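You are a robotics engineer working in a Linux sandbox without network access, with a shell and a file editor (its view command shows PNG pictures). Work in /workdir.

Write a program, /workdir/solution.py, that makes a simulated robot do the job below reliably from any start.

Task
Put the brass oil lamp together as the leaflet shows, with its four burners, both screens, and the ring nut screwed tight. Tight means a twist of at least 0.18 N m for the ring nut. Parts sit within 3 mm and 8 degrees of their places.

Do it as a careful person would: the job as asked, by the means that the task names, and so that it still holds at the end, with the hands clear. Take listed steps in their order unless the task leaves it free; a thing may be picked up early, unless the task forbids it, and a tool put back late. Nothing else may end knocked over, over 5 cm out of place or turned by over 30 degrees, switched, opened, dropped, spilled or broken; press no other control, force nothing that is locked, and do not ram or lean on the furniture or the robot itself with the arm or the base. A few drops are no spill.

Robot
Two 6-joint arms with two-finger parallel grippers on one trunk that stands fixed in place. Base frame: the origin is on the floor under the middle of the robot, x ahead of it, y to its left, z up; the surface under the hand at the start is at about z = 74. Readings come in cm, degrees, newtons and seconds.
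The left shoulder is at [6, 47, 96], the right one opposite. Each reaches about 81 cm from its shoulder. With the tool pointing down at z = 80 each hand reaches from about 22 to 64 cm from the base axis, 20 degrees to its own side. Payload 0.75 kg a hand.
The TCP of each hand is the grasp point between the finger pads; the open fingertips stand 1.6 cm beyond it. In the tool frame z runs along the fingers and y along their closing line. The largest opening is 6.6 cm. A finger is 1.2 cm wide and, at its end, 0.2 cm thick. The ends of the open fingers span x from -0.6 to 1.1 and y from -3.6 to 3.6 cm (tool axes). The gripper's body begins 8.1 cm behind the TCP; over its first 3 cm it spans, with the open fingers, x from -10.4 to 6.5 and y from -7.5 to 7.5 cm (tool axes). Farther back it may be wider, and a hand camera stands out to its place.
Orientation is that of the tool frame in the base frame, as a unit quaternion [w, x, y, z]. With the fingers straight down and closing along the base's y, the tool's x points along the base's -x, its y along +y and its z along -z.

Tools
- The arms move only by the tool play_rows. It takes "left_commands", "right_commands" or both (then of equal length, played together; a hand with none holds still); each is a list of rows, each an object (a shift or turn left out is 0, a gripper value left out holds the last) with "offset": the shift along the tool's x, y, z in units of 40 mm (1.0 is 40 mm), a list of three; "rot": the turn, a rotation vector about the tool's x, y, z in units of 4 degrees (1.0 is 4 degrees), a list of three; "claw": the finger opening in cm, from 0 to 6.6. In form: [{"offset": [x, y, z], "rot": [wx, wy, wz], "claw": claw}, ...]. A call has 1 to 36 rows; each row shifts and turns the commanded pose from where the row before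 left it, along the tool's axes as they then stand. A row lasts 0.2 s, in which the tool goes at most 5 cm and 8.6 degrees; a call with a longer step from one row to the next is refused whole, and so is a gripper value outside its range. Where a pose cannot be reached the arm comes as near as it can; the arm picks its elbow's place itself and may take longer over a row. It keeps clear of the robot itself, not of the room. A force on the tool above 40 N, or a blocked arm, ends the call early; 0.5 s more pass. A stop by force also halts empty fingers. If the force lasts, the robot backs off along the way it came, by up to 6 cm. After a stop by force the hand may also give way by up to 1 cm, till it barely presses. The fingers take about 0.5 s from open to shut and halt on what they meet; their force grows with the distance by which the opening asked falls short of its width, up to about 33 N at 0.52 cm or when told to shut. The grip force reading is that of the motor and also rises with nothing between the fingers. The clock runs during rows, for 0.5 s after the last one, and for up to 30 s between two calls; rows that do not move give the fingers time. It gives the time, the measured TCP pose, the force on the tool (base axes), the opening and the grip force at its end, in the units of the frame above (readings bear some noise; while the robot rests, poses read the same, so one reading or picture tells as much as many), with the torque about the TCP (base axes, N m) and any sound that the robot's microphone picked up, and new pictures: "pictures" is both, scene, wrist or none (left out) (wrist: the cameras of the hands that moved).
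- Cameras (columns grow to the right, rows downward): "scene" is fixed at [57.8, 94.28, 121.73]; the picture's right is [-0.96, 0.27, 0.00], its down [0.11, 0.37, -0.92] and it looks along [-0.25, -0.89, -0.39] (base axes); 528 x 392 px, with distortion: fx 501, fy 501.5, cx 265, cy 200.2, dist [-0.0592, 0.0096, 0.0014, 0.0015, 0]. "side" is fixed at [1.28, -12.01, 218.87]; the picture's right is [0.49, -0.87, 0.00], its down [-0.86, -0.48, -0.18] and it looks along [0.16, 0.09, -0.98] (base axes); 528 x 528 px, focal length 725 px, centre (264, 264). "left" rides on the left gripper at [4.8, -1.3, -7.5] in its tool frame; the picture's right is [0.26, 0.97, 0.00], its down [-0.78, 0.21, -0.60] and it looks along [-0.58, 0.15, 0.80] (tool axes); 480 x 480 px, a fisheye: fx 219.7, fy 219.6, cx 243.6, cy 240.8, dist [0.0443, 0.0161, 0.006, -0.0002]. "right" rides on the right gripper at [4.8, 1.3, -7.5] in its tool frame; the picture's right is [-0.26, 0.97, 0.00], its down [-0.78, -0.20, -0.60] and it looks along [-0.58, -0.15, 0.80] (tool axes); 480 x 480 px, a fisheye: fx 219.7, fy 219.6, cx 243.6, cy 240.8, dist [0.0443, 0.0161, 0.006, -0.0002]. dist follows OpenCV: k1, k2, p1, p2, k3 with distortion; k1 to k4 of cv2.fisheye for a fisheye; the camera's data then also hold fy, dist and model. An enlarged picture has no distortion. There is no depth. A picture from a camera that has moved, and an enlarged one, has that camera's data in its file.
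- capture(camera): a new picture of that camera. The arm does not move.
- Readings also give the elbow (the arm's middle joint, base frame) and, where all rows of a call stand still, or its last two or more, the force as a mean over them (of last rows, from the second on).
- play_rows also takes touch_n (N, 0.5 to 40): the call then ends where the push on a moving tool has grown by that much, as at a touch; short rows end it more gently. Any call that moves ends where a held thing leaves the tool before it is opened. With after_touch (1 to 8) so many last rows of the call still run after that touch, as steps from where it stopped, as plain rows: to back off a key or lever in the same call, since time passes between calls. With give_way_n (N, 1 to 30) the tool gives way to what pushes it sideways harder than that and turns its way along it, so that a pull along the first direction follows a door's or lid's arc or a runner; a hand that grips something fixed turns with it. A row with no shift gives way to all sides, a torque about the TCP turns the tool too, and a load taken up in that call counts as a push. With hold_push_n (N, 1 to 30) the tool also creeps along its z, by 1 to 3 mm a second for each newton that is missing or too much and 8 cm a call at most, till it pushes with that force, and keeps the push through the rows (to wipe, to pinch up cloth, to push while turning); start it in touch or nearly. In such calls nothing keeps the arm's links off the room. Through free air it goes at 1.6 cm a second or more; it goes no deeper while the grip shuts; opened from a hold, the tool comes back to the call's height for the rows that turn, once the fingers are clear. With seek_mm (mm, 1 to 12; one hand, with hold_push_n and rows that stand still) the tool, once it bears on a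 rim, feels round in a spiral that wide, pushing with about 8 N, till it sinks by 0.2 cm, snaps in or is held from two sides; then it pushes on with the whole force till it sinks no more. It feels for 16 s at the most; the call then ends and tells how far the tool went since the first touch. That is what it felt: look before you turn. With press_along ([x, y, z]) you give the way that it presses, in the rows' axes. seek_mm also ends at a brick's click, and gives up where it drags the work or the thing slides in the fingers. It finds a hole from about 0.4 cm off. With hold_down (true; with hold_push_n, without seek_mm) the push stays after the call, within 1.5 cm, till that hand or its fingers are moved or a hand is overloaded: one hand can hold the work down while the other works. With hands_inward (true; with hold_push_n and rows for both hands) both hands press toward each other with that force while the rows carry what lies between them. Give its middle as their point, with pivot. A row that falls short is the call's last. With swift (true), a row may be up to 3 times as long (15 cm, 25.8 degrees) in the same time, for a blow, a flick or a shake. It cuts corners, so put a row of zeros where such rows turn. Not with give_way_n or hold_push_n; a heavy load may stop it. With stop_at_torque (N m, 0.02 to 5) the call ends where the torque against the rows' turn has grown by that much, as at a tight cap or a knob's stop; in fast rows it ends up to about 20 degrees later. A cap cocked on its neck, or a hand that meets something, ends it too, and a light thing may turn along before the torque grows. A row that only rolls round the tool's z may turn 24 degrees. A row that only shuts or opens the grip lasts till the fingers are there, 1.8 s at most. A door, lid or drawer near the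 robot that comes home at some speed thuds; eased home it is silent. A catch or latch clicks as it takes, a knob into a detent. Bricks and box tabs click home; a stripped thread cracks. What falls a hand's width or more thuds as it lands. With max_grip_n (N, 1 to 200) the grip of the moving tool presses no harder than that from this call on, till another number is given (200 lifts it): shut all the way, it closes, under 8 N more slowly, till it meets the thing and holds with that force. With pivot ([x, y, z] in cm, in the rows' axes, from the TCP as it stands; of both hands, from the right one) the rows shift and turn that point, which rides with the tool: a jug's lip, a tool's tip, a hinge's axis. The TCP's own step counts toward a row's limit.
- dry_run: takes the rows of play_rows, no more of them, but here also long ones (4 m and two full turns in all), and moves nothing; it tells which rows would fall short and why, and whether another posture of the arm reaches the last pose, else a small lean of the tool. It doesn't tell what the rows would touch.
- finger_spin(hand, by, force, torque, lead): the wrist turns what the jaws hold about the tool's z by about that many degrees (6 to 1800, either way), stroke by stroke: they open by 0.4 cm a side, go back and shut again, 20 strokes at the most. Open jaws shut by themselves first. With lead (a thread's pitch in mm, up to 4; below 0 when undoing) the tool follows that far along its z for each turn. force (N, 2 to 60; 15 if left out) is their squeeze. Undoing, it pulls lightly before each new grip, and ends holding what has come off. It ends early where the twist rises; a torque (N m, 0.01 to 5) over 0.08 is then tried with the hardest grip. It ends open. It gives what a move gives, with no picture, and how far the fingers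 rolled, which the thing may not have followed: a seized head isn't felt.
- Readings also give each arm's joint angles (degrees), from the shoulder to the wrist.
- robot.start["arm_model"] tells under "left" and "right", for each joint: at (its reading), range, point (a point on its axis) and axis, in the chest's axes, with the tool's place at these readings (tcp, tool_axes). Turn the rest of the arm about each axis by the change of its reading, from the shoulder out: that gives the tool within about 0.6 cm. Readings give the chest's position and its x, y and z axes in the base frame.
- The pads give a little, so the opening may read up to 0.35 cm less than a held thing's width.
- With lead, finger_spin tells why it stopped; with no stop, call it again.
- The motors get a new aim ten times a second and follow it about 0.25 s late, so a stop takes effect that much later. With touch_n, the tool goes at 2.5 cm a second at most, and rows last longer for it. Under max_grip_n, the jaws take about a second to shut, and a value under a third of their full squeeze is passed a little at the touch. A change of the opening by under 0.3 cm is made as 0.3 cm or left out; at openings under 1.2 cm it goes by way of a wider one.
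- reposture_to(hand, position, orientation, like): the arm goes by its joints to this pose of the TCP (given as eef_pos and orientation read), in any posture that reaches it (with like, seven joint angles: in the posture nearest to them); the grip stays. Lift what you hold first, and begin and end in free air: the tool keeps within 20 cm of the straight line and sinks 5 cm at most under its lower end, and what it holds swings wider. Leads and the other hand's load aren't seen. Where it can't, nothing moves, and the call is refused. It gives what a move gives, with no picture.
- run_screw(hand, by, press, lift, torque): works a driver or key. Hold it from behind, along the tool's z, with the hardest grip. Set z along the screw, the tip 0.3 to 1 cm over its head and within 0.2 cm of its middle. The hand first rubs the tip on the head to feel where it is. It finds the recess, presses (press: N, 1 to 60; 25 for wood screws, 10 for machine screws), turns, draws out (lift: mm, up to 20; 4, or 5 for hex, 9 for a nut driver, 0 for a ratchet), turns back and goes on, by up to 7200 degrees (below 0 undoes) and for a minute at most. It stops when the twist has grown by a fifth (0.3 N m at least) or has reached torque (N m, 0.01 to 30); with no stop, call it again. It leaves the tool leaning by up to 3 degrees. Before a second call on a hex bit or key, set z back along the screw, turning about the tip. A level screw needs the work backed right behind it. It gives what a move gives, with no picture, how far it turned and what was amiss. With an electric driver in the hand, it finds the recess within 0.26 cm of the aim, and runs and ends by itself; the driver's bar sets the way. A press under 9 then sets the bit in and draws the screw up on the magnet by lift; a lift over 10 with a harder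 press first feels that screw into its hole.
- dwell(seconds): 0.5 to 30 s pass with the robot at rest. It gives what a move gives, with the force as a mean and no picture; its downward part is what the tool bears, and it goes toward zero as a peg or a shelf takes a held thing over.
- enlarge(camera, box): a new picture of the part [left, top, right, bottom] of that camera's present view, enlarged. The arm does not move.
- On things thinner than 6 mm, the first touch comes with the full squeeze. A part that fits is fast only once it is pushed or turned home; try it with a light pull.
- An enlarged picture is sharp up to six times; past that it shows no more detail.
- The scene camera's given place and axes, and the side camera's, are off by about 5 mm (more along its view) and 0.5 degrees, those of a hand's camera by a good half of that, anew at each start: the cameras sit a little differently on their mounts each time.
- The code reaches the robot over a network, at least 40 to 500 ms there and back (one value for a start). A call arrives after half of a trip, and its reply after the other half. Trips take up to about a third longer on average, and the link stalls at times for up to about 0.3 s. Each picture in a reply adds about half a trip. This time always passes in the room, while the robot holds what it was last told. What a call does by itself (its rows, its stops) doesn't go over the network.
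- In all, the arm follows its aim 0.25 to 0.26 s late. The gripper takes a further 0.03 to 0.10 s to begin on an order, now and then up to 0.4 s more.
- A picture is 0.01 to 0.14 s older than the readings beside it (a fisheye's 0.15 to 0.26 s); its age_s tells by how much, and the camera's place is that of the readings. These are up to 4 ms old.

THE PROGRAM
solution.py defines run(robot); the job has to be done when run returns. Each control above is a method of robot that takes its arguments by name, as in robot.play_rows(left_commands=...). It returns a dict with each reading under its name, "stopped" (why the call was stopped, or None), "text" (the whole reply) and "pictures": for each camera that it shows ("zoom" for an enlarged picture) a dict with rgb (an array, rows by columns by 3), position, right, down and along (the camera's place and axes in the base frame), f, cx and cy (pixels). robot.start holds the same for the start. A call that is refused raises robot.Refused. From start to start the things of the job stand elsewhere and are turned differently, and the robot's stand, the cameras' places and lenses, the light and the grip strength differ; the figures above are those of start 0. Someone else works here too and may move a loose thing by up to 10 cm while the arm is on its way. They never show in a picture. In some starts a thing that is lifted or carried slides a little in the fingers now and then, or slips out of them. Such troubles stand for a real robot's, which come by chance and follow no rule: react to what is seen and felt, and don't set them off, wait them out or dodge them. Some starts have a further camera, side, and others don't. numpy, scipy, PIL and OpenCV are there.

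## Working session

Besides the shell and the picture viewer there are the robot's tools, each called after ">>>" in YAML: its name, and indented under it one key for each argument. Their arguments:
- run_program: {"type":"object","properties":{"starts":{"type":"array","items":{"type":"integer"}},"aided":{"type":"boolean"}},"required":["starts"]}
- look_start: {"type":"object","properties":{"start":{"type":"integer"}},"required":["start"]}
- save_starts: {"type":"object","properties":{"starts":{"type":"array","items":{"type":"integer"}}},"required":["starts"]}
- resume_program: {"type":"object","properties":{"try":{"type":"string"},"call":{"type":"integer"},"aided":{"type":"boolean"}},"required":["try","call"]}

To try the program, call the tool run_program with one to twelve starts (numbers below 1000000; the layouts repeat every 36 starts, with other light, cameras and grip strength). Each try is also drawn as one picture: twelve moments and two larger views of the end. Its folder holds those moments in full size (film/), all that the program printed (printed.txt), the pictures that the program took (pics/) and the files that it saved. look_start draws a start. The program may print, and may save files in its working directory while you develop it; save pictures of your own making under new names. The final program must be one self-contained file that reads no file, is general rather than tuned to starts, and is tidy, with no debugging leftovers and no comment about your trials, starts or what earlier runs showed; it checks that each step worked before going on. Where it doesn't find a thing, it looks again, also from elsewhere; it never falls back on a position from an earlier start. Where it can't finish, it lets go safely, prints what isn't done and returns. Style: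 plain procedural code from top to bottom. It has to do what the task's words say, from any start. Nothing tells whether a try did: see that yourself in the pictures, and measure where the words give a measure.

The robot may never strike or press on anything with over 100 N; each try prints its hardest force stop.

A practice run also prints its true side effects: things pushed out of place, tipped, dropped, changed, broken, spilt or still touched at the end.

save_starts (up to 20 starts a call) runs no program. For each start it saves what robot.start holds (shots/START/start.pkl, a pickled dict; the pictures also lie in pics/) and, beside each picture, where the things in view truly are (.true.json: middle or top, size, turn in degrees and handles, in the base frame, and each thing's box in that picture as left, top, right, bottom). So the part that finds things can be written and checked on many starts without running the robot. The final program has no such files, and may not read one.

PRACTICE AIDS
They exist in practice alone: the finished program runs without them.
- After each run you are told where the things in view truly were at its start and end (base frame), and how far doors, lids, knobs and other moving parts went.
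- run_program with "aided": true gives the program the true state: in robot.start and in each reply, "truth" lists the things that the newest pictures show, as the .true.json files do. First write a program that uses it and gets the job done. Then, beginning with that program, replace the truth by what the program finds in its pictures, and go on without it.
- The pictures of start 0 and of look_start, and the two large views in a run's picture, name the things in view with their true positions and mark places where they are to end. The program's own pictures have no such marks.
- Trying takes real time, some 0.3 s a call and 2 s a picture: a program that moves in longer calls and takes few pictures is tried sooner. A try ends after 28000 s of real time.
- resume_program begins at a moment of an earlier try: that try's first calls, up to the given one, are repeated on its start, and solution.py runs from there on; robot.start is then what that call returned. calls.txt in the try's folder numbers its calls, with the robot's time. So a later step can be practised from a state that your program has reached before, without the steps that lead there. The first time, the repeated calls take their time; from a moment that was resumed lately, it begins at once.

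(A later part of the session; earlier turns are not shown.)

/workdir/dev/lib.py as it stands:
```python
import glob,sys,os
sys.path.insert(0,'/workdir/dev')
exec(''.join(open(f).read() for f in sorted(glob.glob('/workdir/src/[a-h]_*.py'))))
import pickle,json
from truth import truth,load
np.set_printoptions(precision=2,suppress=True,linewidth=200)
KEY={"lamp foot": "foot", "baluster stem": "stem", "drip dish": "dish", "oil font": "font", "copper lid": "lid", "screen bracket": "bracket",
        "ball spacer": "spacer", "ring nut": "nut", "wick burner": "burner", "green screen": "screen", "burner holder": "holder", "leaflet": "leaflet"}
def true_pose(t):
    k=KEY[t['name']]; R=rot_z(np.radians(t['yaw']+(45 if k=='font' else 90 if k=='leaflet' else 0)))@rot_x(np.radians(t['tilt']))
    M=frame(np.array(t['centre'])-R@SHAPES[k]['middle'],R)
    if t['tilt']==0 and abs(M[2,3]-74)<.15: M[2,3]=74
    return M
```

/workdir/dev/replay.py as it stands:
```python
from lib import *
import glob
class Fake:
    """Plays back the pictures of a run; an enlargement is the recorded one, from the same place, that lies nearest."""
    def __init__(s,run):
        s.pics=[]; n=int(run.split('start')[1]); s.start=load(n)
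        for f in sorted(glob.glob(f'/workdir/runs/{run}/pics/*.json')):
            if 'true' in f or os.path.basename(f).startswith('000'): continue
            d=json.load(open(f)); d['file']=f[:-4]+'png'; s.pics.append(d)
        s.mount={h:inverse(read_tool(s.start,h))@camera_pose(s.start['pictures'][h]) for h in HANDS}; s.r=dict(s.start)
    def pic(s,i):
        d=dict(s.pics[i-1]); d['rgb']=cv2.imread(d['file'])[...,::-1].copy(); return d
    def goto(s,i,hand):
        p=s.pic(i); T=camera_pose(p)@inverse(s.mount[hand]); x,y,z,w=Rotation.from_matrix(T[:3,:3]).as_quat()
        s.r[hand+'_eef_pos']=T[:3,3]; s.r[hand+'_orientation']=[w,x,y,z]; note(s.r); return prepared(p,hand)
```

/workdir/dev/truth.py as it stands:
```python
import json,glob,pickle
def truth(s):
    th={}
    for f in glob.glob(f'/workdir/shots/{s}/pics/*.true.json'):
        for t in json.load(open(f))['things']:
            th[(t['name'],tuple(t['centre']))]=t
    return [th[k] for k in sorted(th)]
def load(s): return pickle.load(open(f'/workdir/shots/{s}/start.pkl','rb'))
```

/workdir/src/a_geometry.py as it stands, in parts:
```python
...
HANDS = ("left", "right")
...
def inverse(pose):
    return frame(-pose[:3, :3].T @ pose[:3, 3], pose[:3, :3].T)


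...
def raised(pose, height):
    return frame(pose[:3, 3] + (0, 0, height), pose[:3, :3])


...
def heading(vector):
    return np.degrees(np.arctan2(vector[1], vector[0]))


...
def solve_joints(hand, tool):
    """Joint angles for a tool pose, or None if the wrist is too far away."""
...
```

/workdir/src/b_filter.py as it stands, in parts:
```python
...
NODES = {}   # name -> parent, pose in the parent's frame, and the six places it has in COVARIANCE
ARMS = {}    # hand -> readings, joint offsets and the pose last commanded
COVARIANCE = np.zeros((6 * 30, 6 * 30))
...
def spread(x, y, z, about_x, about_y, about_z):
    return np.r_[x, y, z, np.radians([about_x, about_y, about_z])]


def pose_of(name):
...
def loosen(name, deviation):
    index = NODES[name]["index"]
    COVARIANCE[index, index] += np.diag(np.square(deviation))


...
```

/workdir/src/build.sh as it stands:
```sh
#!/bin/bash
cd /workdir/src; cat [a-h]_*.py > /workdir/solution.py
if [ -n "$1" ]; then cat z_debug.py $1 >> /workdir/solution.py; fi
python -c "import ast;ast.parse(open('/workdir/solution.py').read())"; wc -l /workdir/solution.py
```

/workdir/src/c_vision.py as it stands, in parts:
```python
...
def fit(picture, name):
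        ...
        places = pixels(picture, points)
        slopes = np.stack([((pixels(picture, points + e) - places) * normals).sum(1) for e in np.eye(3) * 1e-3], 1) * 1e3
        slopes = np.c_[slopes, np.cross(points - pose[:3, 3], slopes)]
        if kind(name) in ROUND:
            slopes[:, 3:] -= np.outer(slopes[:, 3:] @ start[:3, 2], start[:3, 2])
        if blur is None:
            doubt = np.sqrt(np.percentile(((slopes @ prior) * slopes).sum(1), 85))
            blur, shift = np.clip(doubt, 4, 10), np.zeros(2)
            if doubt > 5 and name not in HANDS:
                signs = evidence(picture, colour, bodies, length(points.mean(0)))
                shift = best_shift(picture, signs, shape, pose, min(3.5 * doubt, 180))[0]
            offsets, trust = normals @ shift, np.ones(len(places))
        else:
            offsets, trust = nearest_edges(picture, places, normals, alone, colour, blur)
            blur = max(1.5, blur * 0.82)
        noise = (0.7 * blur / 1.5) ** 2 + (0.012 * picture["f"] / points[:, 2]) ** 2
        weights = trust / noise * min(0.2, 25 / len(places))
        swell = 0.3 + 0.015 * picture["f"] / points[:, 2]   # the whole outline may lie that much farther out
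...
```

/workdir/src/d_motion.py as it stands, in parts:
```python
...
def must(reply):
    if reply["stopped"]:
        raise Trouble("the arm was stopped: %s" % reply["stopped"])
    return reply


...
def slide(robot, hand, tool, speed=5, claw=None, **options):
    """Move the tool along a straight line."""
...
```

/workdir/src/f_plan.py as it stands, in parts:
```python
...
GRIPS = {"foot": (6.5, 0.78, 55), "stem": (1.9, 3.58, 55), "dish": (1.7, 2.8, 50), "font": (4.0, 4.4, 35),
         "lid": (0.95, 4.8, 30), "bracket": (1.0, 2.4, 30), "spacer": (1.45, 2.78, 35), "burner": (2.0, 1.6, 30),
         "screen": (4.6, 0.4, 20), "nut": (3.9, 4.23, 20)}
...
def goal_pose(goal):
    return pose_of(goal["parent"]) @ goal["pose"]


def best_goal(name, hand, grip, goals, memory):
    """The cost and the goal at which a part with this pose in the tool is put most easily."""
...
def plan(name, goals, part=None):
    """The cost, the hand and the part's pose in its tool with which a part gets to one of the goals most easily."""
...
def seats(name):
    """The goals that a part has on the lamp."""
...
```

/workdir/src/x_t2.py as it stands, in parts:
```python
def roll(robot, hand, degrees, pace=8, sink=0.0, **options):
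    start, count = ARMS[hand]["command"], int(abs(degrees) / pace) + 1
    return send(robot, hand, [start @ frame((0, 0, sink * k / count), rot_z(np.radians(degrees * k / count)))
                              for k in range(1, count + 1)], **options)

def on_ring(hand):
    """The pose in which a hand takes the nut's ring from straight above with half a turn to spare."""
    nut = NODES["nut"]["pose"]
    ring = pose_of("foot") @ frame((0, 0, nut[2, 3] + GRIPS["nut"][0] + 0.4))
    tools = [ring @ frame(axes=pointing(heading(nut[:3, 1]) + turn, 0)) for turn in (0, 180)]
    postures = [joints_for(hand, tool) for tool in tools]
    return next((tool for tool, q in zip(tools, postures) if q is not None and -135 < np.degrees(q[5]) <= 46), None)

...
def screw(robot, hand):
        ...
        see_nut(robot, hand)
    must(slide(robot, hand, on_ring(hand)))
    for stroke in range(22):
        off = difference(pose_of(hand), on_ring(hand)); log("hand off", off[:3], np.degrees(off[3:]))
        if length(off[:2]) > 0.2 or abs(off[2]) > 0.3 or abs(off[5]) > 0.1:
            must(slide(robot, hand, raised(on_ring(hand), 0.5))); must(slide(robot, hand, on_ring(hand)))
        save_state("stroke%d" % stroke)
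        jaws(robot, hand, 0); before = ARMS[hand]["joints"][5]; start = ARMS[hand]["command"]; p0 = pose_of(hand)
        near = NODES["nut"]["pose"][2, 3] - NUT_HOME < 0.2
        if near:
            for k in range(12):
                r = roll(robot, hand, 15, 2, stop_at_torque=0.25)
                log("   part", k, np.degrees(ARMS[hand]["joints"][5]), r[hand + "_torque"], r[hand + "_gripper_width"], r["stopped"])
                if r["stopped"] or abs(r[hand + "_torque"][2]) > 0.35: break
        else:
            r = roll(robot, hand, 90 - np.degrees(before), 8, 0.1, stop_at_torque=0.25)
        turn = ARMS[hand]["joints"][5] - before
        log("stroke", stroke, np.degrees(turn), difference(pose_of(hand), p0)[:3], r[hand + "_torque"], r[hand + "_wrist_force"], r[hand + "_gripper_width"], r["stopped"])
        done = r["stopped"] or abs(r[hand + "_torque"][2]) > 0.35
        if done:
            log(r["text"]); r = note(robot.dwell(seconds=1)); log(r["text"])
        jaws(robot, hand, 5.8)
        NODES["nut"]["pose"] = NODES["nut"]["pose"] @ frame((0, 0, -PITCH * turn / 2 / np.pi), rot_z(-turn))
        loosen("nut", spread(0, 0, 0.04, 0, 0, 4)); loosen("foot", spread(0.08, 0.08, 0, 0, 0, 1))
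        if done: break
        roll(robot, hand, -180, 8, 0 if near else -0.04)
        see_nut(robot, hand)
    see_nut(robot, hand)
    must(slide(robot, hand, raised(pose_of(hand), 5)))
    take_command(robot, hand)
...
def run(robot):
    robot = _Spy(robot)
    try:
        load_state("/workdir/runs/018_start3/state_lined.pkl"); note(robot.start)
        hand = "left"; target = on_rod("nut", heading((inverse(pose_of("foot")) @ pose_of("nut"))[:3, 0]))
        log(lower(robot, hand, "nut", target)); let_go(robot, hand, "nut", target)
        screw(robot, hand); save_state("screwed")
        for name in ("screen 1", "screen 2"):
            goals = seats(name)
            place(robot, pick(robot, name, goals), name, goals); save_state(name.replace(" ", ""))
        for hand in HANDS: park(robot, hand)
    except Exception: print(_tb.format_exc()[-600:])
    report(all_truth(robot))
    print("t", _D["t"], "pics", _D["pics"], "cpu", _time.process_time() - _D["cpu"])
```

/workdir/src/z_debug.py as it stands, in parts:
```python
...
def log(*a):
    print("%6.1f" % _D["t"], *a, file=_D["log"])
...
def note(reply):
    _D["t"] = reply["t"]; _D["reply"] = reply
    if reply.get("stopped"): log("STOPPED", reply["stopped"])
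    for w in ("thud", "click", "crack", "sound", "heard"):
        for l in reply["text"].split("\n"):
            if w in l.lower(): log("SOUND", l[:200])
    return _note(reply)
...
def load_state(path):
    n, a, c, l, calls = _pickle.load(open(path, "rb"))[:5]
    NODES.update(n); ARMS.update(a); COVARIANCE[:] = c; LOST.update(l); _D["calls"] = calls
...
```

View /workdir/dev/g.png

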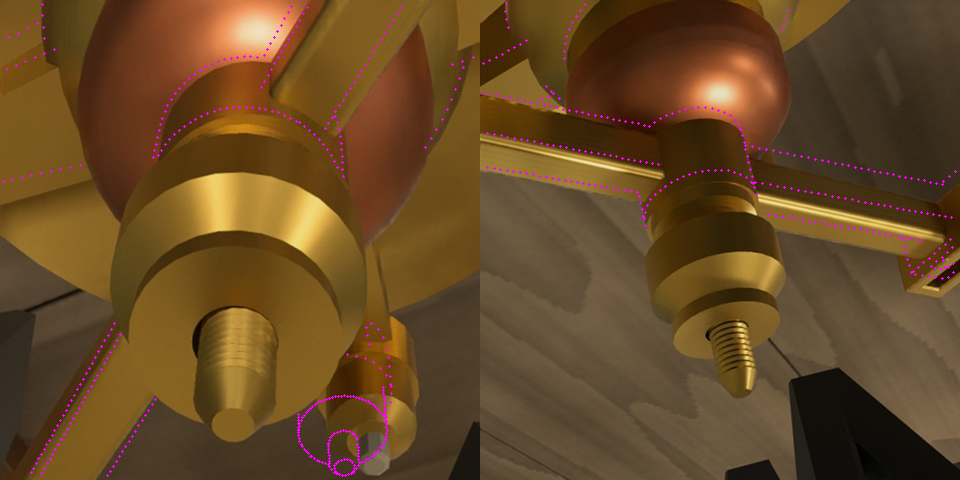

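```bash
cd /workdir/dev; cat > r2.py <<'E'
from replay import *
F=Fake('015_start3')
for tag in ('font','burner1','burner2','burner3','burner4','lid','bracket','spacer'):
    n,a,c,l,calls=pickle.load(open('/workdir/runs/015_start3/state_%s.pkl'%tag,'rb'))[:5]
    NODES.update(n); ARMS.update(a); COVARIANCE[:]=c
    print(tag,[round(heading(pose_of(x)[:3,0]),1) for x in ('foot','font','bracket')],calls)
E
python r2.py; cd ..; grep -v "fit f\|  ->" runs/015_start3/log.txt | cut -c1-170 | awk '/STATE burner4/{f=1} f' | grep -v "grasp\|> pick" | head -90 | cut -c1-140 | grep -n "place\|down\|rests\|jaws\|let_go\|off \|move" | tail -62
```

```text
font [np.float64(-4.6), np.float64(-4.7), np.float64(94.6)] 291
burner1 [np.float64(-5.0), np.float64(-4.7), np.float64(94.6)] 336
burner2 [np.float64(-5.1), np.float64(-4.8), np.float64(94.6)] 374
burner3 [np.float64(-5.0), np.float64(-4.5), np.float64(94.6)] 417
burner4 [np.float64(-4.5), np.float64(-4.1), np.float64(94.6)] 458
lid [np.float64(-4.3), np.float64(-3.9), np.float64(94.6)] 499
bracket [np.float64(-10.7), np.float64(-10.3), np.float64(124.5)] 540
spacer [np.float64(-8.2), np.float64(-7.8), np.float64(126.9)] 578
25: 670.2   move left call 490 [35.98  7.08 93.22] az -49 tilt 25 miss [0.03 0.01 0.04] 0.3 F [0.2, -1.9, 3.6] w 4.67
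26: 670.2 down 3.5000000000000004 [0.02 0.01 0.04] [0.2, -1.9, 3.6]
27: 670.2 off [ 0.02 -0.    0.02] [ 0.04 -0.06 -0.3 ]
28: 673.7   move left call 493 [35.96  7.08 89.89] az -49 tilt 25 miss [0.01 0.01 0.1 ] 0.3 F [0.4, -1.8, 5.3] w 4.67
29: 673.7 down 0.1 [0.   0.01 0.1 ] [0.4, -1.8, 5.3]
30: 673.7 off [0.04 0.01 0.08] [-0.14 -0.44 -0.04]
31: 673.7 > let_go left lid
32: 675.8   jaws left 5.8 -> 5.75 0.0 [-1.1, 0.1, 2.6]
33: 678.0   move left call 497 [34.83  8.42 93.46] az -49 tilt 25 miss [ 0.01  0.1  -0.  ] 0.3 F [6.3, -7.5, -3.1] w 5.75
35: 684.5   move left call 500 [ 29.96  41.83 106.06] az -1 tilt 10 miss [-0.04 -0.13  0.01] 0.3 F [6.6, -1.9, 3.3] w 6.56
36: 688.2   move right call 501 [ 57.29 -17.62  83.18] az 79 tilt 40 miss [-0.04 -0.09  0.1 ] 0.2 F [-6.7, -1.7, 3.4] w 4.37
37: 690.4   move right call 503 [ 57.15 -17.64  80.37] az 80 tilt 40 miss [-0.08 -0.11 -0.2 ] 0.5 F [-1.2, -1.3, 3.5] w 4.37
38: 692.0   move right call 504 [ 57.21 -17.54  78.62] az 80 tilt 40 miss [-0.02 -0.01  0.04] 0.3 F [-9.8, -4.3, 4.6] w 4.37
39: 694.0   move right call 506 [ 57.41 -17.44  77.3 ] az 79 tilt 40 miss [0.19 0.08 0.23] 0.8 F [-1.9, -2.1, 3.1] w 4.37
40: 695.5   move right call 508 [ 57.16 -17.51  76.28] az 80 tilt 40 miss [-0.05  0.01 -0.19] 0.1 F [-10.6, -1.7, 3.8] w 4.37
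41: 696.5   move right call 509 [ 57.11 -17.56  75.97] az 80 tilt 40 miss [-0.09 -0.04 -0.16] 0.2 F [-8.6, -3.2, 3.6] w 4.37
42: 697.5   jaws right 0 -> 2.32 22.4 [-12.3, -4.0, 5.0]
43: 699.8   move right call 511 [ 57.17 -17.67  79.74] az 80 tilt 40 miss [-0.02 -0.12 -0.2 ] 0.3 F [13.7, 3.2, -8.3] w 2.32
44: 699.8 > place right bracket
45: 706.3   move right call 513 [36.2   6.48 99.94] az 116 tilt 40 miss [ 0.04 -0.14 -0.08] 0.4 F [-12.7, -15.9, -4.8] w 2.32
47: 713.5   move left call 515 [25.58  5.58 98.31] az 15 tilt 55 miss [-0.01 -0.03  0.04] 0.3 F [-0.4, -2.8, 3.8] w 6.56
48: 713.5 off 3 [ 0.02  0.19 -0.23] [-0.37  0.1   6.3 ] [[True, True], [True, True]]
49: 716.1   move right call 519 [35.93  6.42 98.47] az 110 tilt 40 miss [-0.11 -0.01 -0.16] 0.3 F [14.6, 16.1, 0.4] w 2.32
50: 716.1 off 1.5 [-0.11 -0.04 -0.18] [-0.12  0.34  0.25] [[True, True], [True, True]]
51: 718.4   move right call 522 [36.02  6.45 97.94] az 109 tilt 40 miss [-0.   -0.02  0.02] 0.2 F [14.2, 16.1, -0.6] w 2.32
52: 718.4 off 0.8 [-0.02 -0.03  0.03] [-0.06  0.11 -0.15] [[True, True], [True, True]]
53: 720.4   move right call 525 [35.96  6.47 97.41] az 109 tilt 40 miss [-0.06 -0.01 -0.05] 0.1 F [1.0, 0.9, 2.4] w 2.32
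54: 720.4 off 0.35 [-0.03 -0.03 -0.07] [ 0.2  -0.3   0.03] [[True, True], [True, True]]
55: 723.0   move right call 528 [36.03  6.54 96.43] az 109 tilt 40 miss [0.01 0.04 0.02] 0.4 F [1.7, 2.1, 3.0] w 2.32
56: 723.0 down 5.1000000000000005 [0.01 0.04 0.02] [1.7, 2.1, 3.0]
57: 723.0 off [0.   0.04 0.02] [ 0.29 -0.38  0.11]
58: 726.2   move right call 531 [36.    6.58 93.94] az 110 tilt 40 miss [-0.02  0.08  0.03] 0.2 F [1.6, 1.8, 3.0] w 2.32
59: 726.2 down 2.6 [-0.01  0.07  0.03] [1.6, 1.8, 3.0]
60: 726.2 off [0.01 0.08 0.1 ] [ 0.29 -0.06  0.17]
61: 729.5   move right call 534 [36.06  6.57 91.51] az 110 tilt 40 miss [0.07 0.07 0.11] 0.1 F [2.5, 2.8, 2.6] w 2.32
62: 729.5 down 0.1 [0.07 0.06 0.1 ] [2.5, 2.8, 2.6]
63: 729.5 off [0.06 0.03 0.11] [ 0.22 -0.17  0.12]
64: 729.5 > let_go right bracket
65: 731.7   jaws right 3.4 -> 3.4 0.1 [2.5, 2.9, 3.4]
66: 733.7   move right call 538 [37.01  4.28 94.59] az 109 tilt 40 miss [0.09 0.11 0.21] 0.3 F [10.8, 12.7, -1.4] w 3.4
68: 740.5   move right call 541 [ 29.92 -42.09 105.79] az -1 tilt 10 miss [-0.09 -0.05 -0.19] 0.3 F [7.9, 2.1, 2.2] w 6.59
69: 745.0   move left call 542 [30.69 21.11 83.59] az -15 tilt 10 miss [-0.01 -0.01 -0.04] 0.3 F [1.8, -1.0, 4.8] w 4.75
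70: 747.1   move left call 544 [30.68 21.05 81.09] az -14 tilt 10 miss [-0.01  0.01 -0.01] 0.2 F [0.9, -1.7, 3.7] w 4.75
71: 748.8   move left call 545 [30.7  21.07 79.08] az -15 tilt 10 miss [ 0.01  0.03 -0.03] 0.2 F [0.4, -2.6, 3.9] w 4.75
72: 750.5   move left call 547 [30.75 21.03 77.63] az -16 tilt 10 miss [ 0.05 -0.    0.02] 0.5 F [1.5, -1.6, 4.5] w 4.75
73: 752.0   move left call 549 [30.61 21.11 77.  ] az -14 tilt 10 miss [-0.09  0.08 -0.01] 0.3 F [-0.3, 0.6, 4.6] w 4.75
74: 753.0   move left call 550 [30.63 21.15 76.54] az -14 tilt 10 miss [-0.07  0.12 -0.12] 0.5 F [-1.7, 3.4, 4.4] w 4.75
75: 754.0   jaws left 0 -> 2.7 22.2 [0.2, 0.4, 2.6]
76: 756.3   move left call 552 [30.81 20.78 80.78] az -17 tilt 11 miss [ 0.08 -0.22  0.19] 0.4 F [-1.0, 1.2, -7.5] w 2.7
77: 756.3 > place left spacer
78: 761.3   move left call 554 [ 35.88   6.8  100.62] az -40 tilt 10 miss [-0.07 -0.07 -0.03] 0.4 F [-7.3, 11.0, -5.4] w 2.7
80: 765.7   move right call 556 [ 33.64  -6.77 102.54] az 75 tilt 40 miss [ 0.01 -0.11 -0.11] 0.3 F [-6.7, -7.7, -0.9] w 6.59
81: 765.7 off 3 [-0.26 -0.15 -0.04] [-0.05 -0.23 -2.15] [[True, True], [True, False]]
82: 768.6   move left call 560 [36.13  6.96 99.14] az -39 tilt 10 miss [ 0.02 -0.03 -0.  ] 0.5 F [0.5, -1.9, 4.0] w 2.7
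83: 768.6 off 1.5 [ 0.07 -0.02 -0.01] [-0.06 -0.05 -0.57] [[True, True], [True, False]]
84: 770.9   move left call 563 [36.21  7.03 98.47] az -37 tilt 10 miss [0.12 0.04 0.04] 0.6 F [1.7, -1.7, 3.6] w 2.7
85: 770.9 off 0.8 [ 0.24 -0.    0.29] [0.14 0.13 0.65] [[True, True], [True, True]]
86: 773.1   move left call 566 [36.04  6.98 97.99] az -39 tilt 10 miss [-0.01  0.02  0.03] 0.2 F [8.9, -12.5, 0.9] w 2.7
87: 773.1 off 0.35 [ 0.03 -0.01  0.09] [-0.3  -0.09  0.02] [[True, True], [True, True]]
88: 775.8   move left call 569 [35.97  6.94 96.99] az -39 tilt 10 miss [-0.07 -0.02  0.09] 0.3 F [0.5, -1.0, 3.6] w 2.7
89: 775.8 down 3.6000000000000005 [-0.08 -0.01  0.07] [0.5, -1.0, 3.6]
90: 775.8 off [-0.05 -0.02  0.07] [-0.14  0.   -0.31]
```

```bash
cd /workdir; awk '$1>=706 && $1<=716.2' runs/015_start3/log.txt | cut -c1-150;  awk '$1>=761 && $1<=766' runs/015_start3/log.txt | cut -c1-150
```

```text
 706.3   move right call 513 [36.2   6.48 99.94] az 116 tilt 40 miss [ 0.04 -0.14 -0.08] 0.4 F [-12.7, -15.9, -4.8] w 2.32
 706.3   fit f391 pic 268 right bracket: e0.77 f0.87 s0.5 n177
 706.3      -> bracket at [35.99  6.89 97.93] moved [-0. -0. -0.] [-0.26  0.08 -0.06] 
 706.3 > watch left
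 713.5   move left call 515 [25.58  5.58 98.31] az 15 tilt 55 miss [-0.01 -0.03  0.04] 0.3 F [-0.4, -2.8, 3.8] w 6.56
 713.5   fit f392 pic 269 left foot: e0.76 f0.92 s3.3 n97
 713.5      -> foot at [35.83  6.98 74.01] moved [-0.1  -0.09  0.  ] [-0.01 -0.01 -6.35] 
 713.5   fit f393 pic 270 right foot: e0.81 f0.97 s0.6 n96
 713.5      -> foot at [35.86  6.96 74.01] moved [ 0.03 -0.02 -0.  ] [ 0.    0.   -0.01] 
 713.5   fit f394 pic 270 right bracket: e0.76 f0.85 s1.0 n257
 713.5      -> bracket at [35.93  7.02 97.99] moved [ 0.01 -0.    0.01] [0.5  0.16 0.05] 
 713.5   fit f395 pic 271 left foot: e0.82 f0.86 s0.5 n123
 713.5      -> foot at [35.86  6.96 74.01] moved [-0.01  0.    0.  ] [-0.  0.  0.] 
 713.5   fit f396 pic 271 left bracket: e0.71 f0.95 s1.7 n292
 713.5      -> bracket at [35.89  7.09 97.88] moved [-0.03  0.06 -0.11] [-0.38  0.05  0.  ] 
 713.5 off 3 [ 0.02  0.19 -0.23] [-0.37  0.1   6.3 ] [[True, True], [True, True]]
 716.1   move right call 519 [35.93  6.42 98.47] az 110 tilt 40 miss [-0.11 -0.01 -0.16] 0.3 F [14.6, 16.1, 0.4] w 2.32
 716.1   fit f397 pic 272 right foot: e0.79 f0.93 s0.2 n123
 716.1      -> foot at [35.86  6.91 74.02] moved [-0. -0.  0.] [ 0. -0.  0.] 
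 716.1   fit f398 pic 272 right bracket: e0.76 f0.87 s0.8 n277
 716.1      -> bracket at [35.77  6.86 96.45] moved [ 0.01 -0.01  0.01] [0.29 0.04 0.03] 
 716.1   fit f399 pic 273 left foot: e0.83 f0.87 s0.7 n145
 716.1      -> foot at [35.86  6.92 74.02] moved [ 0.    0.01 -0.  ] [-0.    0.   -0.02] 
 716.1   fit f400 pic 273 left bracket: e0.67 f0.97 s1.4 n184
 716.1      -> bracket at [35.77  6.86 96.44] moved [-0.01 -0.   -0.01] [-0.33  0.13  0.03] 
 716.1 off 1.5 [-0.11 -0.04 -0.18] [-0.12  0.34  0.25] [[True, True], [True, True]]
 761.3   move left call 554 [ 35.88   6.8  100.62] az -40 tilt 10 miss [-0.07 -0.07 -0.03] 0.4 F [-7.3, 11.0, -5.4] w 2.7
 761.3   fit f427 pic 290 left spacer: e0.73 f0.97 s0.2 n250
 761.3      -> spacer at [35.81  6.86 98.1 ] moved [-0. -0. -0.] [-0.07 -0.01 -0.  ] 
 761.3 > watch right
 765.7   move right call 556 [ 33.64  -6.77 102.54] az 75 tilt 40 miss [ 0.01 -0.11 -0.11] 0.3 F [-6.7, -7.7, -0.9] w 6.59
 765.7   fit f428 pic 291 right foot: e0.72 f0.97 s1.7 n152
 765.7      -> foot at [35.89  7.12 74.01] moved [ 0.04  0.18 -0.  ] [ 0.01 -0.    2.31] 
 765.7   fit f429 pic 292 left foot: e0.58 f1.00 s1.4 n69
 765.7      -> foot at [36.    7.02 74.01] moved [ 0.11 -0.1   0.  ] [ 0.    0.   -0.01] 
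 765.7   fit f430 pic 292 left spacer: e0.74 f0.98 s0.1 n267
 765.7      -> spacer at [35.74  6.86 98.08] moved [ 0. -0.  0.] [-0.05 -0.01 -0.02] 
 765.7   fit f431 pic 293 right foot: e0.84 f0.98 s3.3 n101
 765.7      -> foot at [36.    7.09 74.01] moved [ 0.01  0.07 -0.  ] [ 0.02 -0.01  0.15] 
 765.7   fit f432 pic 293 right spacer: e0.64 f0.77 s6.8 n131 BAD
 765.7 off 3 [-0.26 -0.15 -0.04] [-0.05 -0.23 -2.15] [[True, True], [True, False]]
```

```bash
cd /workdir/dev; cat > r3.py <<'E'
from lib import *
n,a,c,l,calls=pickle.load(open('/workdir/runs/020_start3/state_screen1.pkl','rb'))[:5]
NODES.update(n); ARMS.update(a); COVARIANCE[:]=c
goals=seats('screen 2'); c,h,g=plan('screen 2',goals); print(c,h,best_goal('screen 2',h,g,goals,{})[0])
for t in goals:
  for dz in (0,1.9):
    tool=raised(goal_pose(t)@inverse(g),dz)
    for hh in (0,2,4.1):
        q=solve_joints(h,raised(tool,hh)); print(dz,hh,tool[:3,3],None if q is None else np.degrees(q))
E
python r3.py
```

```text
2.061297499701499 right 0.7937501404463688
0 0 [31.57 13.09 95.57] [ 73.35  47.81  41.54 -23.72  64.94  45.43]
0 2 [31.57 13.09 95.57] [ 73.35  48.19  37.01 -23.01  68.76  43.64]
0 4.1 [31.57 13.09 95.57] [ 73.35  49.52  30.44 -22.32  73.59  41.51]
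1.9 0 [31.57 13.09 97.47] [ 73.35  48.16  37.26 -23.05  68.55  43.73]
1.9 2 [31.57 13.09 97.47] [ 73.35  49.33  31.19 -22.39  73.07  41.73]
1.9 4.1 [31.57 13.09 97.47] [ 73.35  52.98  20.03 -21.71  80.03  38.83]
0 0 [32.09 13.43 95.56] None
0 2 [32.09 13.43 95.56] None
0 4.1 [32.09 13.43 95.56] None
1.9 0 [32.09 13.43 97.46] None
1.9 2 [32.09 13.43 97.46] None
1.9 4.1 [32.09 13.43 97.46] None
```

```bash
cd /workdir/src; python - <<'E'
s=open('c_vision.py').read()
s=s.replace('''            if doubt > 5 and name not in HANDS:
''','''            if doubt > 5 and NODES[name]["parent"] in (None, *HANDS):
''')
open('c_vision.py','w').write(s)
s=open('x_t2.py').read()
s=s.replace('nut[2, 3] + GRIPS["nut"][0] + 0.4','nut[2, 3] + 6.1').replace("heading(nut[:3, 1]) + turn","heading(nut[:3, 0]) + turn")
a=s.index('        near = NODES'); b=s.index('        turn = ARMS')
s=s[:a]+'''        near = False
        r = roll(robot, hand, 90 - np.degrees(before), 8, 0.1, stop_at_torque=0.2)
        if r["stopped"]:
            log("   stop", np.degrees(ARMS[hand]["joints"][5]), r[hand + "_torque"], r[hand + "_gripper_width"], r["stopped"])
            for k in range(16):
                q = roll(robot, hand, 4, 2.1); loosen("foot", spread(0.03, 0.03, 0, 0, 0, 1)); t = robot.capture(camera="right")["truth"]
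                log("   part", k, np.degrees(ARMS[hand]["joints"][5]), q[hand + "_torque"], q[hand + "_gripper_width"], q[hand + "_gripper_force"], q["stopped"], [(x["name"][-4:], x["yaw"]) for x in t if x["name"] in ("screen bracket", "oil font", "lamp foot", "ring nut")])
                if q["stopped"] or abs(q[hand + "_torque"][2]) > 0.6: break
'''+s[b:]
s=s.replace('''            log(r["text"]); r = note(robot.dwell(seconds=1)); log(r["text"])
''','''            pass
''')
a=s.index('        load_state('); b=s.index('        screw(robot, hand); save')
s=s[:a]+'''        load_state("/workdir/runs/020_start3/state_stroke10.pkl"); note(robot.start); hand = "left"
        must(slide(robot, hand, raised(pose_of(hand), 4)))
'''+s[b:]
a=s.index('        for name in ("screen 1"'); b=s.index('    except Exception')
s=s[:a]+s[b:]
open('x_t2.py','w').write(s)
E
./build.sh x_t2.py
```

```text
1686 /workdir/solution.py
```

>>> resume_program:
  try: "020_start3"
  call: 784
  aided: true

```text
start 3: the program ran to its end; ended at 1252 s after 70 calls; force stops 0; side effects: none; picture: runs/021_start3/film.png
truly, at the start (base frame, cm): lamp foot middle [51.1, 3.4, 84.5], turned 95.0 degrees; baluster stem middle [32.9, 10.8, 76.2], turned -15.0 degrees; drip dish middle [40.3, 28.8, 75.2], turned 91.0 degrees; oil font middle [57.5, 24.9, 76.1], turned -175.0 degrees; wick burner middle [39.6, -27.3, 75.6], turned -131.0 degrees; wick burner middle [37.0, -3.8, 75.6], turned 69.0 degrees; wick burner middle [39.3, 0.6, 75.6], turned 55.0 degrees; wick burner middle [62.2, 5.5, 75.6], turned 108.0 degrees; copper lid middle [65.0, 42.0, 74.9], turned -75.0 degrees; screen bracket middle [57.1, -17.1, 74.7], turned 95.0 degrees; ball spacer middle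 [30.5, 1.4, 75.4], turned 170.0 degrees; green screen middle [48.7, -10.4, 78.2], turned -87.0 degrees; green screen middle [49.1, -16.3, 78.2], turned -87.0 degrees; ring nut middle [48.8, -25.8, 74.9], turned 89.0 degrees; burner holder middle [43.1, -13.4, 74.8], turned -87.0 degrees
truly, at the end (base frame, cm): lamp foot middle [35.5, 7.0, 84.5], turned 92.0 degrees; baluster stem middle [35.5, 7.0, 78.8], turned -17.0 degrees; drip dish middle [35.5, 7.0, 82.3], turned 115.0 degrees; oil font middle [35.5, 7.0, 85.6], turned 129.0 degrees; wick burner middle [34.9, 0.8, 87.1], turned -91.0 degrees; wick burner middle [29.4, 7.6, 87.1], turned 27.0 degrees; wick burner middle [36.2, 13.1, 87.1], turned 67.0 degrees; wick burner middle [41.7, 6.4, 87.1], turned 42.0 degrees; copper lid middle [35.5, 7.0, 88.6], turned -128.0 degrees; screen bracket middle [35.5, 7.0, 90.2], turned 122.0 degrees; ball spacer middle [35.5, 7.0, 92.3], turned 163.0 degrees; green screen middle [48.7, -10.4, 78.2], turned -87.0 degrees; green screen middle [49.1, -16.3, 78.2], turned -87.0 degrees; ring nut middle [35.5, 7.0, 96.7], turned 153.0 degrees; burner holder middle [43.1, -13.4, 74.8], turned -87.0 degrees
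t 1251.2 pics 30 cpu 8.794180372
```

```bash
cd /workdir; grep -v "  ->\|jaws left 5.8" runs/021_start3/log.txt | cut -c1-220 | grep -v "fit.*spacer\|fit.*nut.*n[0-9]*$" | head -70
```

```text
1167.8   move left call 785 [ 35.86   6.86 102.47] az 116 tilt 0 miss [ 0.11 -0.04 -0.03] 0.3 F [-9.5, 13.3, -6.6] w 5.83
1167.8 ring [[ -0.57   0.82  -0.    35.79]
 [  0.82   0.57   0.     6.91]
 [  0.     0.    -1.   100.04]
 [  0.     0.     0.     1.  ]]
1172.1   move left call 786 [ 35.85   6.83 104.35] az 92 tilt 0 miss [ 0.06 -0.07  0.32] 0.7 F [-9.3, 12.3, -6.2] w 5.83
1173.9   move left call 787 [ 35.74   6.88 102.59] az -104 tilt 0 miss [-0.05 -0.03  0.55] 0.5 F [8.9, -11.3, 4.0] w 5.83
1173.9 nut [0.   0.01 0.28] -49.99737925702929 [True, True] true [35.7, 7.0, 96.9] yaw -55.0 tilt 0 err [ 0.11 -0.03  0.05] [(94.0, [35.6, 7.0, 84.5]), (131.0, [35.6, 7.0, 85.6]), (124.0, [35.6, 7.0, 90.2]), (165.0, [35.
1177.2   move left call 790 [ 35.8    6.97 100.94] az 2 tilt 0 miss [-0.    0.01  0.2 ] 0.5 F [9.6, -13.0, 3.6] w 5.83
1177.2 nut [0.   0.01 0.28] -49.9459419262394 [True, True] true [35.7, 7.0, 96.9] yaw -55.0 tilt 0 err [ 0.11 -0.03  0.06] [(94.0, [35.6, 7.0, 84.5]), (131.0, [35.6, 7.0, 85.6]), (124.0, [35.6, 7.0, 90.2]), (165.0, [35.6
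1179.7   move left call 793 [ 35.84   6.98 100.14] az 147 tilt 0 miss [0.03 0.03 0.09] 0.2 F [-0.9, 1.2, 2.0] w 5.83
1179.7 hand off [0.03 0.03 0.09] [-0.03  0.02 -0.16]
1179.7 STATE stroke0 call 793
1181.3   jaws left 0 -> 0.65 22.5 [-2.6, 2.1, 2.6]
1184.4 stroke 0 89.23386046771923 [ 0.04  0.05 -0.01] [-0.09, -0.16, 0.06] [-2.3, 3.1, 3.9] 0.65 None
1190.8 nut [0.   0.01 0.25] -138.97297457589184 [True, True] true [35.6, 7.0, 96.9] yaw -144.0 tilt 0 err [ 0.22 -0.04  0.02] [(94.0, [35.6, 7.0, 84.5]), (131.0, [35.6, 7.0, 85.6]), (124.0, [35.6, 7.0, 90.2]), (165.0, [3
1190.8 hand off [ 0.14  0.17 -0.43] [ 0.45  0.07 -0.85]
1193.2   move left call 800 [ 35.92   6.9  100.49] az -31 tilt 0 miss [ 0.11 -0.04 -0.02] 0.4 F [0.3, 1.0, -5.6] w 5.78
1194.2   move left call 801 [ 35.79   6.94 100.09] az -32 tilt 0 miss [-0.02  0.    0.08] 0.3 F [10.6, -13.4, 3.2] w 5.78
1194.2 STATE stroke1 call 801
1195.4   jaws left 0 -> 0.65 22.0 [9.8, -11.3, 0.4]
1200.6 stroke 1 180.76562395382697 [ 0.13  0.2  -0.07] [0.14, 0.15, 0.08] [4.0, -2.9, -1.7] 0.65 None
1206.8 nut [0.   0.01 0.18] 41.0545890799737 [True, True] true [35.7, 7.0, 96.8] yaw 36.0 tilt 0 err [ 0.11 -0.05  0.06] [(94.0, [35.6, 7.0, 84.5]), (131.0, [35.6, 7.0, 85.6]), (123.0, [35.6, 7.0, 90.2]), (165.0, [35.6, 
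1206.8 hand off [-0.15 -0.02  0.24] [-0.38 -0.05 -1.62]
1206.8 STATE stroke2 call 807
1209.4   jaws left 0 -> 0.65 22.2 [1.5, -1.8, -0.2]
1214.6 stroke 2 178.42887749234535 [ 0.25  0.28 -0.07] [0.19, 0.23, 0.1] [4.4, -3.3, -0.5] 0.65 None
1220.8 nut [0.   0.01 0.12] -137.52952267269964 [True, True] true [35.5, 6.9, 96.8] yaw -143.0 tilt 0 err [ 0.28  0.03 -0.  ] [(93.0, [35.6, 7.0, 84.5]), (130.0, [35.6, 6.9, 85.6]), (123.0, [35.6, 7.0, 90.2]), (164.0, [3
1220.8 hand off [-0.07  0.04  0.55] [-0.44 -0.2  -2.36]
1223.1   move left call 814 [ 35.72   6.92 100.47] az 141 tilt 0 miss [-0.05  0.01  0.08] 0.3 F [-9.3, 12.2, -6.1] w 5.78
1224.3   move left call 815 [ 35.72   6.9  100.02] az 135 tilt 0 miss [-0.04 -0.01  0.13] 0.5 F [10.6, -13.7, 3.6] w 5.78
1224.3 STATE stroke3 call 815
1225.6   jaws left 0 -> 0.65 21.7 [12.3, -15.4, 3.3]
1228.5 STOPPED stopped in row 6 (left hand): the torque grew by the amount asked; the commanded pose is now the measured one
1228.5    stop -57.70973776124666 [0.14, 0.04, -0.04] 0.65 stopped in row 6 (left hand): the torque grew by the amount asked; the commanded pose is now the measured one
1229.4    part 0 -55.51648006622424 [0.1, -0.01, 0.3] 0.68 22.2 None [('foot', 93.0), ('font', 130.0), ('cket', 123.0), (' nut', -177.0)]
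1230.6    part 1 -51.488026248619086 [0.01, -0.09, 0.31] 0.68 22.2 None [('foot', 93.0), ('font', 130.0), ('cket', 123.0), (' nut', 180.0)]
1231.7    part 2 -47.474509529040326 [-0.04, -0.06, 0.33] 0.7 21.8 None [('foot', 93.0), ('font', 130.0), ('cket', 123.0), (' nut', 177.0)]
1232.9    part 3 -43.839542597427965 [0.02, -0.06, 0.37] 0.73 22.0 None [('foot', 93.0), ('font', 130.0), ('cket', 123.0), (' nut', 175.0)]
1234.0    part 4 -39.702688829916355 [0.19, 0.07, 0.41] 0.78 21.5 None [('foot', 93.0), ('font', 130.0), ('cket', 123.0), (' nut', 173.0)]
1235.2    part 5 -35.67121859593186 [0.23, 0.1, 0.41] 0.81 22.3 None [('foot', 93.0), ('font', 130.0), ('cket', 123.0), (' nut', 171.0)]
1236.3    part 6 -31.93978926520224 [0.03, -0.03, 0.42] 0.86 22.1 None [('foot', 93.0), ('font', 130.0), ('cket', 123.0), (' nut', 169.0)]
1237.4    part 7 -27.92754902074658 [0.14, 0.29, 0.44] 0.92 21.7 None [('foot', 93.0), ('font', 130.0), ('cket', 123.0), (' nut', 166.0)]
1238.6    part 8 -23.948147779521914 [0.18, 0.12, 0.47] 0.95 22.2 None [('foot', 93.0), ('font', 130.0), ('cket', 122.0), (' nut', 164.0)]
1239.7    part 9 -20.32603644839697 [0.01, -0.06, 0.53] 1.0 21.7 None [('foot', 93.0), ('font', 130.0), ('cket', 122.0), (' nut', 162.0)]
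1240.8    part 10 -16.084268569645477 [0.19, 0.04, 0.57] 1.05 21.8 None [('foot', 93.0), ('font', 130.0), ('cket', 122.0), (' nut', 160.0)]
1242.0    part 11 -12.531622643163695 [-0.21, 0.02, 0.54] 1.11 21.9 None [('foot', 92.0), ('font', 129.0), ('cket', 122.0), (' nut', 158.0)]
1243.3    part 12 -8.697762449989254 [0.18, 0.06, 0.6] 1.16 21.6 None [('foot', 92.0), ('font', 129.0), ('cket', 122.0), (' nut', 156.0)]
1244.6    part 13 -4.589973962358586 [-0.02, -0.08, 0.62] 1.22 21.9 None [('foot', 92.0), ('font', 129.0), ('cket', 122.0), (' nut', 154.0)]
1244.6 stroke 3 88.14349300935471 [-0.01 -0.05 -0.05] [0.14, 0.04, -0.04] [2.2, -1.4, 4.2] 0.65 stopped in row 6 (left hand): the torque grew by the amount asked; the commanded pose is now the measured one
1246.8 nut [0.   0.01 0.1 ] 146.7418061143573 [True, True] true [35.5, 7.0, 96.7] yaw 153.0 tilt 0 err [ 0.2  -0.06  0.08] [(92.0, [35.5, 7.0, 84.5]), (129.0, [35.5, 7.0, 85.6]), (122.0, [35.5, 7.0, 90.2]), (163.0, [35.5
1250.4   move left call 849 [ 35.71   6.79 105.64] az -65 tilt 2 miss [-0.02 -0.02  0.73] 3.2 F [-9.8, 13.6, -7.6] w 5.83
1251.2   fit f025 pic 27 left font: e0.18 f0.94 s0.8 n145 BAD
1251.2   fit f026 pic 28 left bracket: e0.19 f0.44 s0.9 n170 BAD
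1251.2   fit f027 pic 29 right font: e0.22 f0.92 s1.3 n158 BAD
1251.2   fit f028 pic 30 right bracket: e0.28 f0.60 s1.2 n221 BAD
1251.2 bracket to font 134.6152100456815
1251.2 STATE screwed call 854
1251.2 left offsets [-0.95  0.06  0.02  2.07 -1.46  1.62] sd [0.07 0.1  0.15 0.06 0.09 0.21] mount [ 4.66 -1.3  -6.92] [0.02 0.02 0.03] lag [[0.0, 0.0, 0.0, 0.0, 0.0, 0.0], [0.0, 0.0, 0.0, 0.0, 0.0, 0.0]]
1251.2 right offsets [ 0.43  0.7  -0.67 -1.48 -0.03  1.93] sd [0.07 0.11 0.16 0.07 0.1  0.21] mount [ 4.49  1.37 -7.18] [0.02 0.02 0.03] lag [[-0.21, 0.02, -0.26, 0.19, 0.04, -0.46], [-0.22, -0.04, -0.28, 0.26, 0.11, -0.
1251.2 foot [35.67  6.95 74.01] yaw 6.2 tilt 0.1  
1251.2 lid [35.7   6.94 87.64] yaw -38.9 tilt 0.8  
1251.2 nut [35.69  6.94 93.77] yaw 152.9 tilt 0.1  
1251.2 burner 1 [36.45  0.73 85.46] yaw 51.8 tilt 0.4  
1251.2 screen 1 [ 48.99 -10.41  74.59] yaw 93.2 tilt 0.1  
1251.2 screen 2 [ 49.3  -16.45  74.6 ] yaw 93.2 tilt 0.1  
1251.2 dish [35.66  6.92 81.09] yaw 36.2 tilt 0.3  
1251.2 font [35.72  6.91 83.52] yaw 6.6 tilt 0.2  
1251.2 stem [35.66  6.95 76.52] yaw 6.6 tilt 0.2  
1251.2 spacer [35.71  6.91 91.09] yaw 6.0 tilt 0.3  
```

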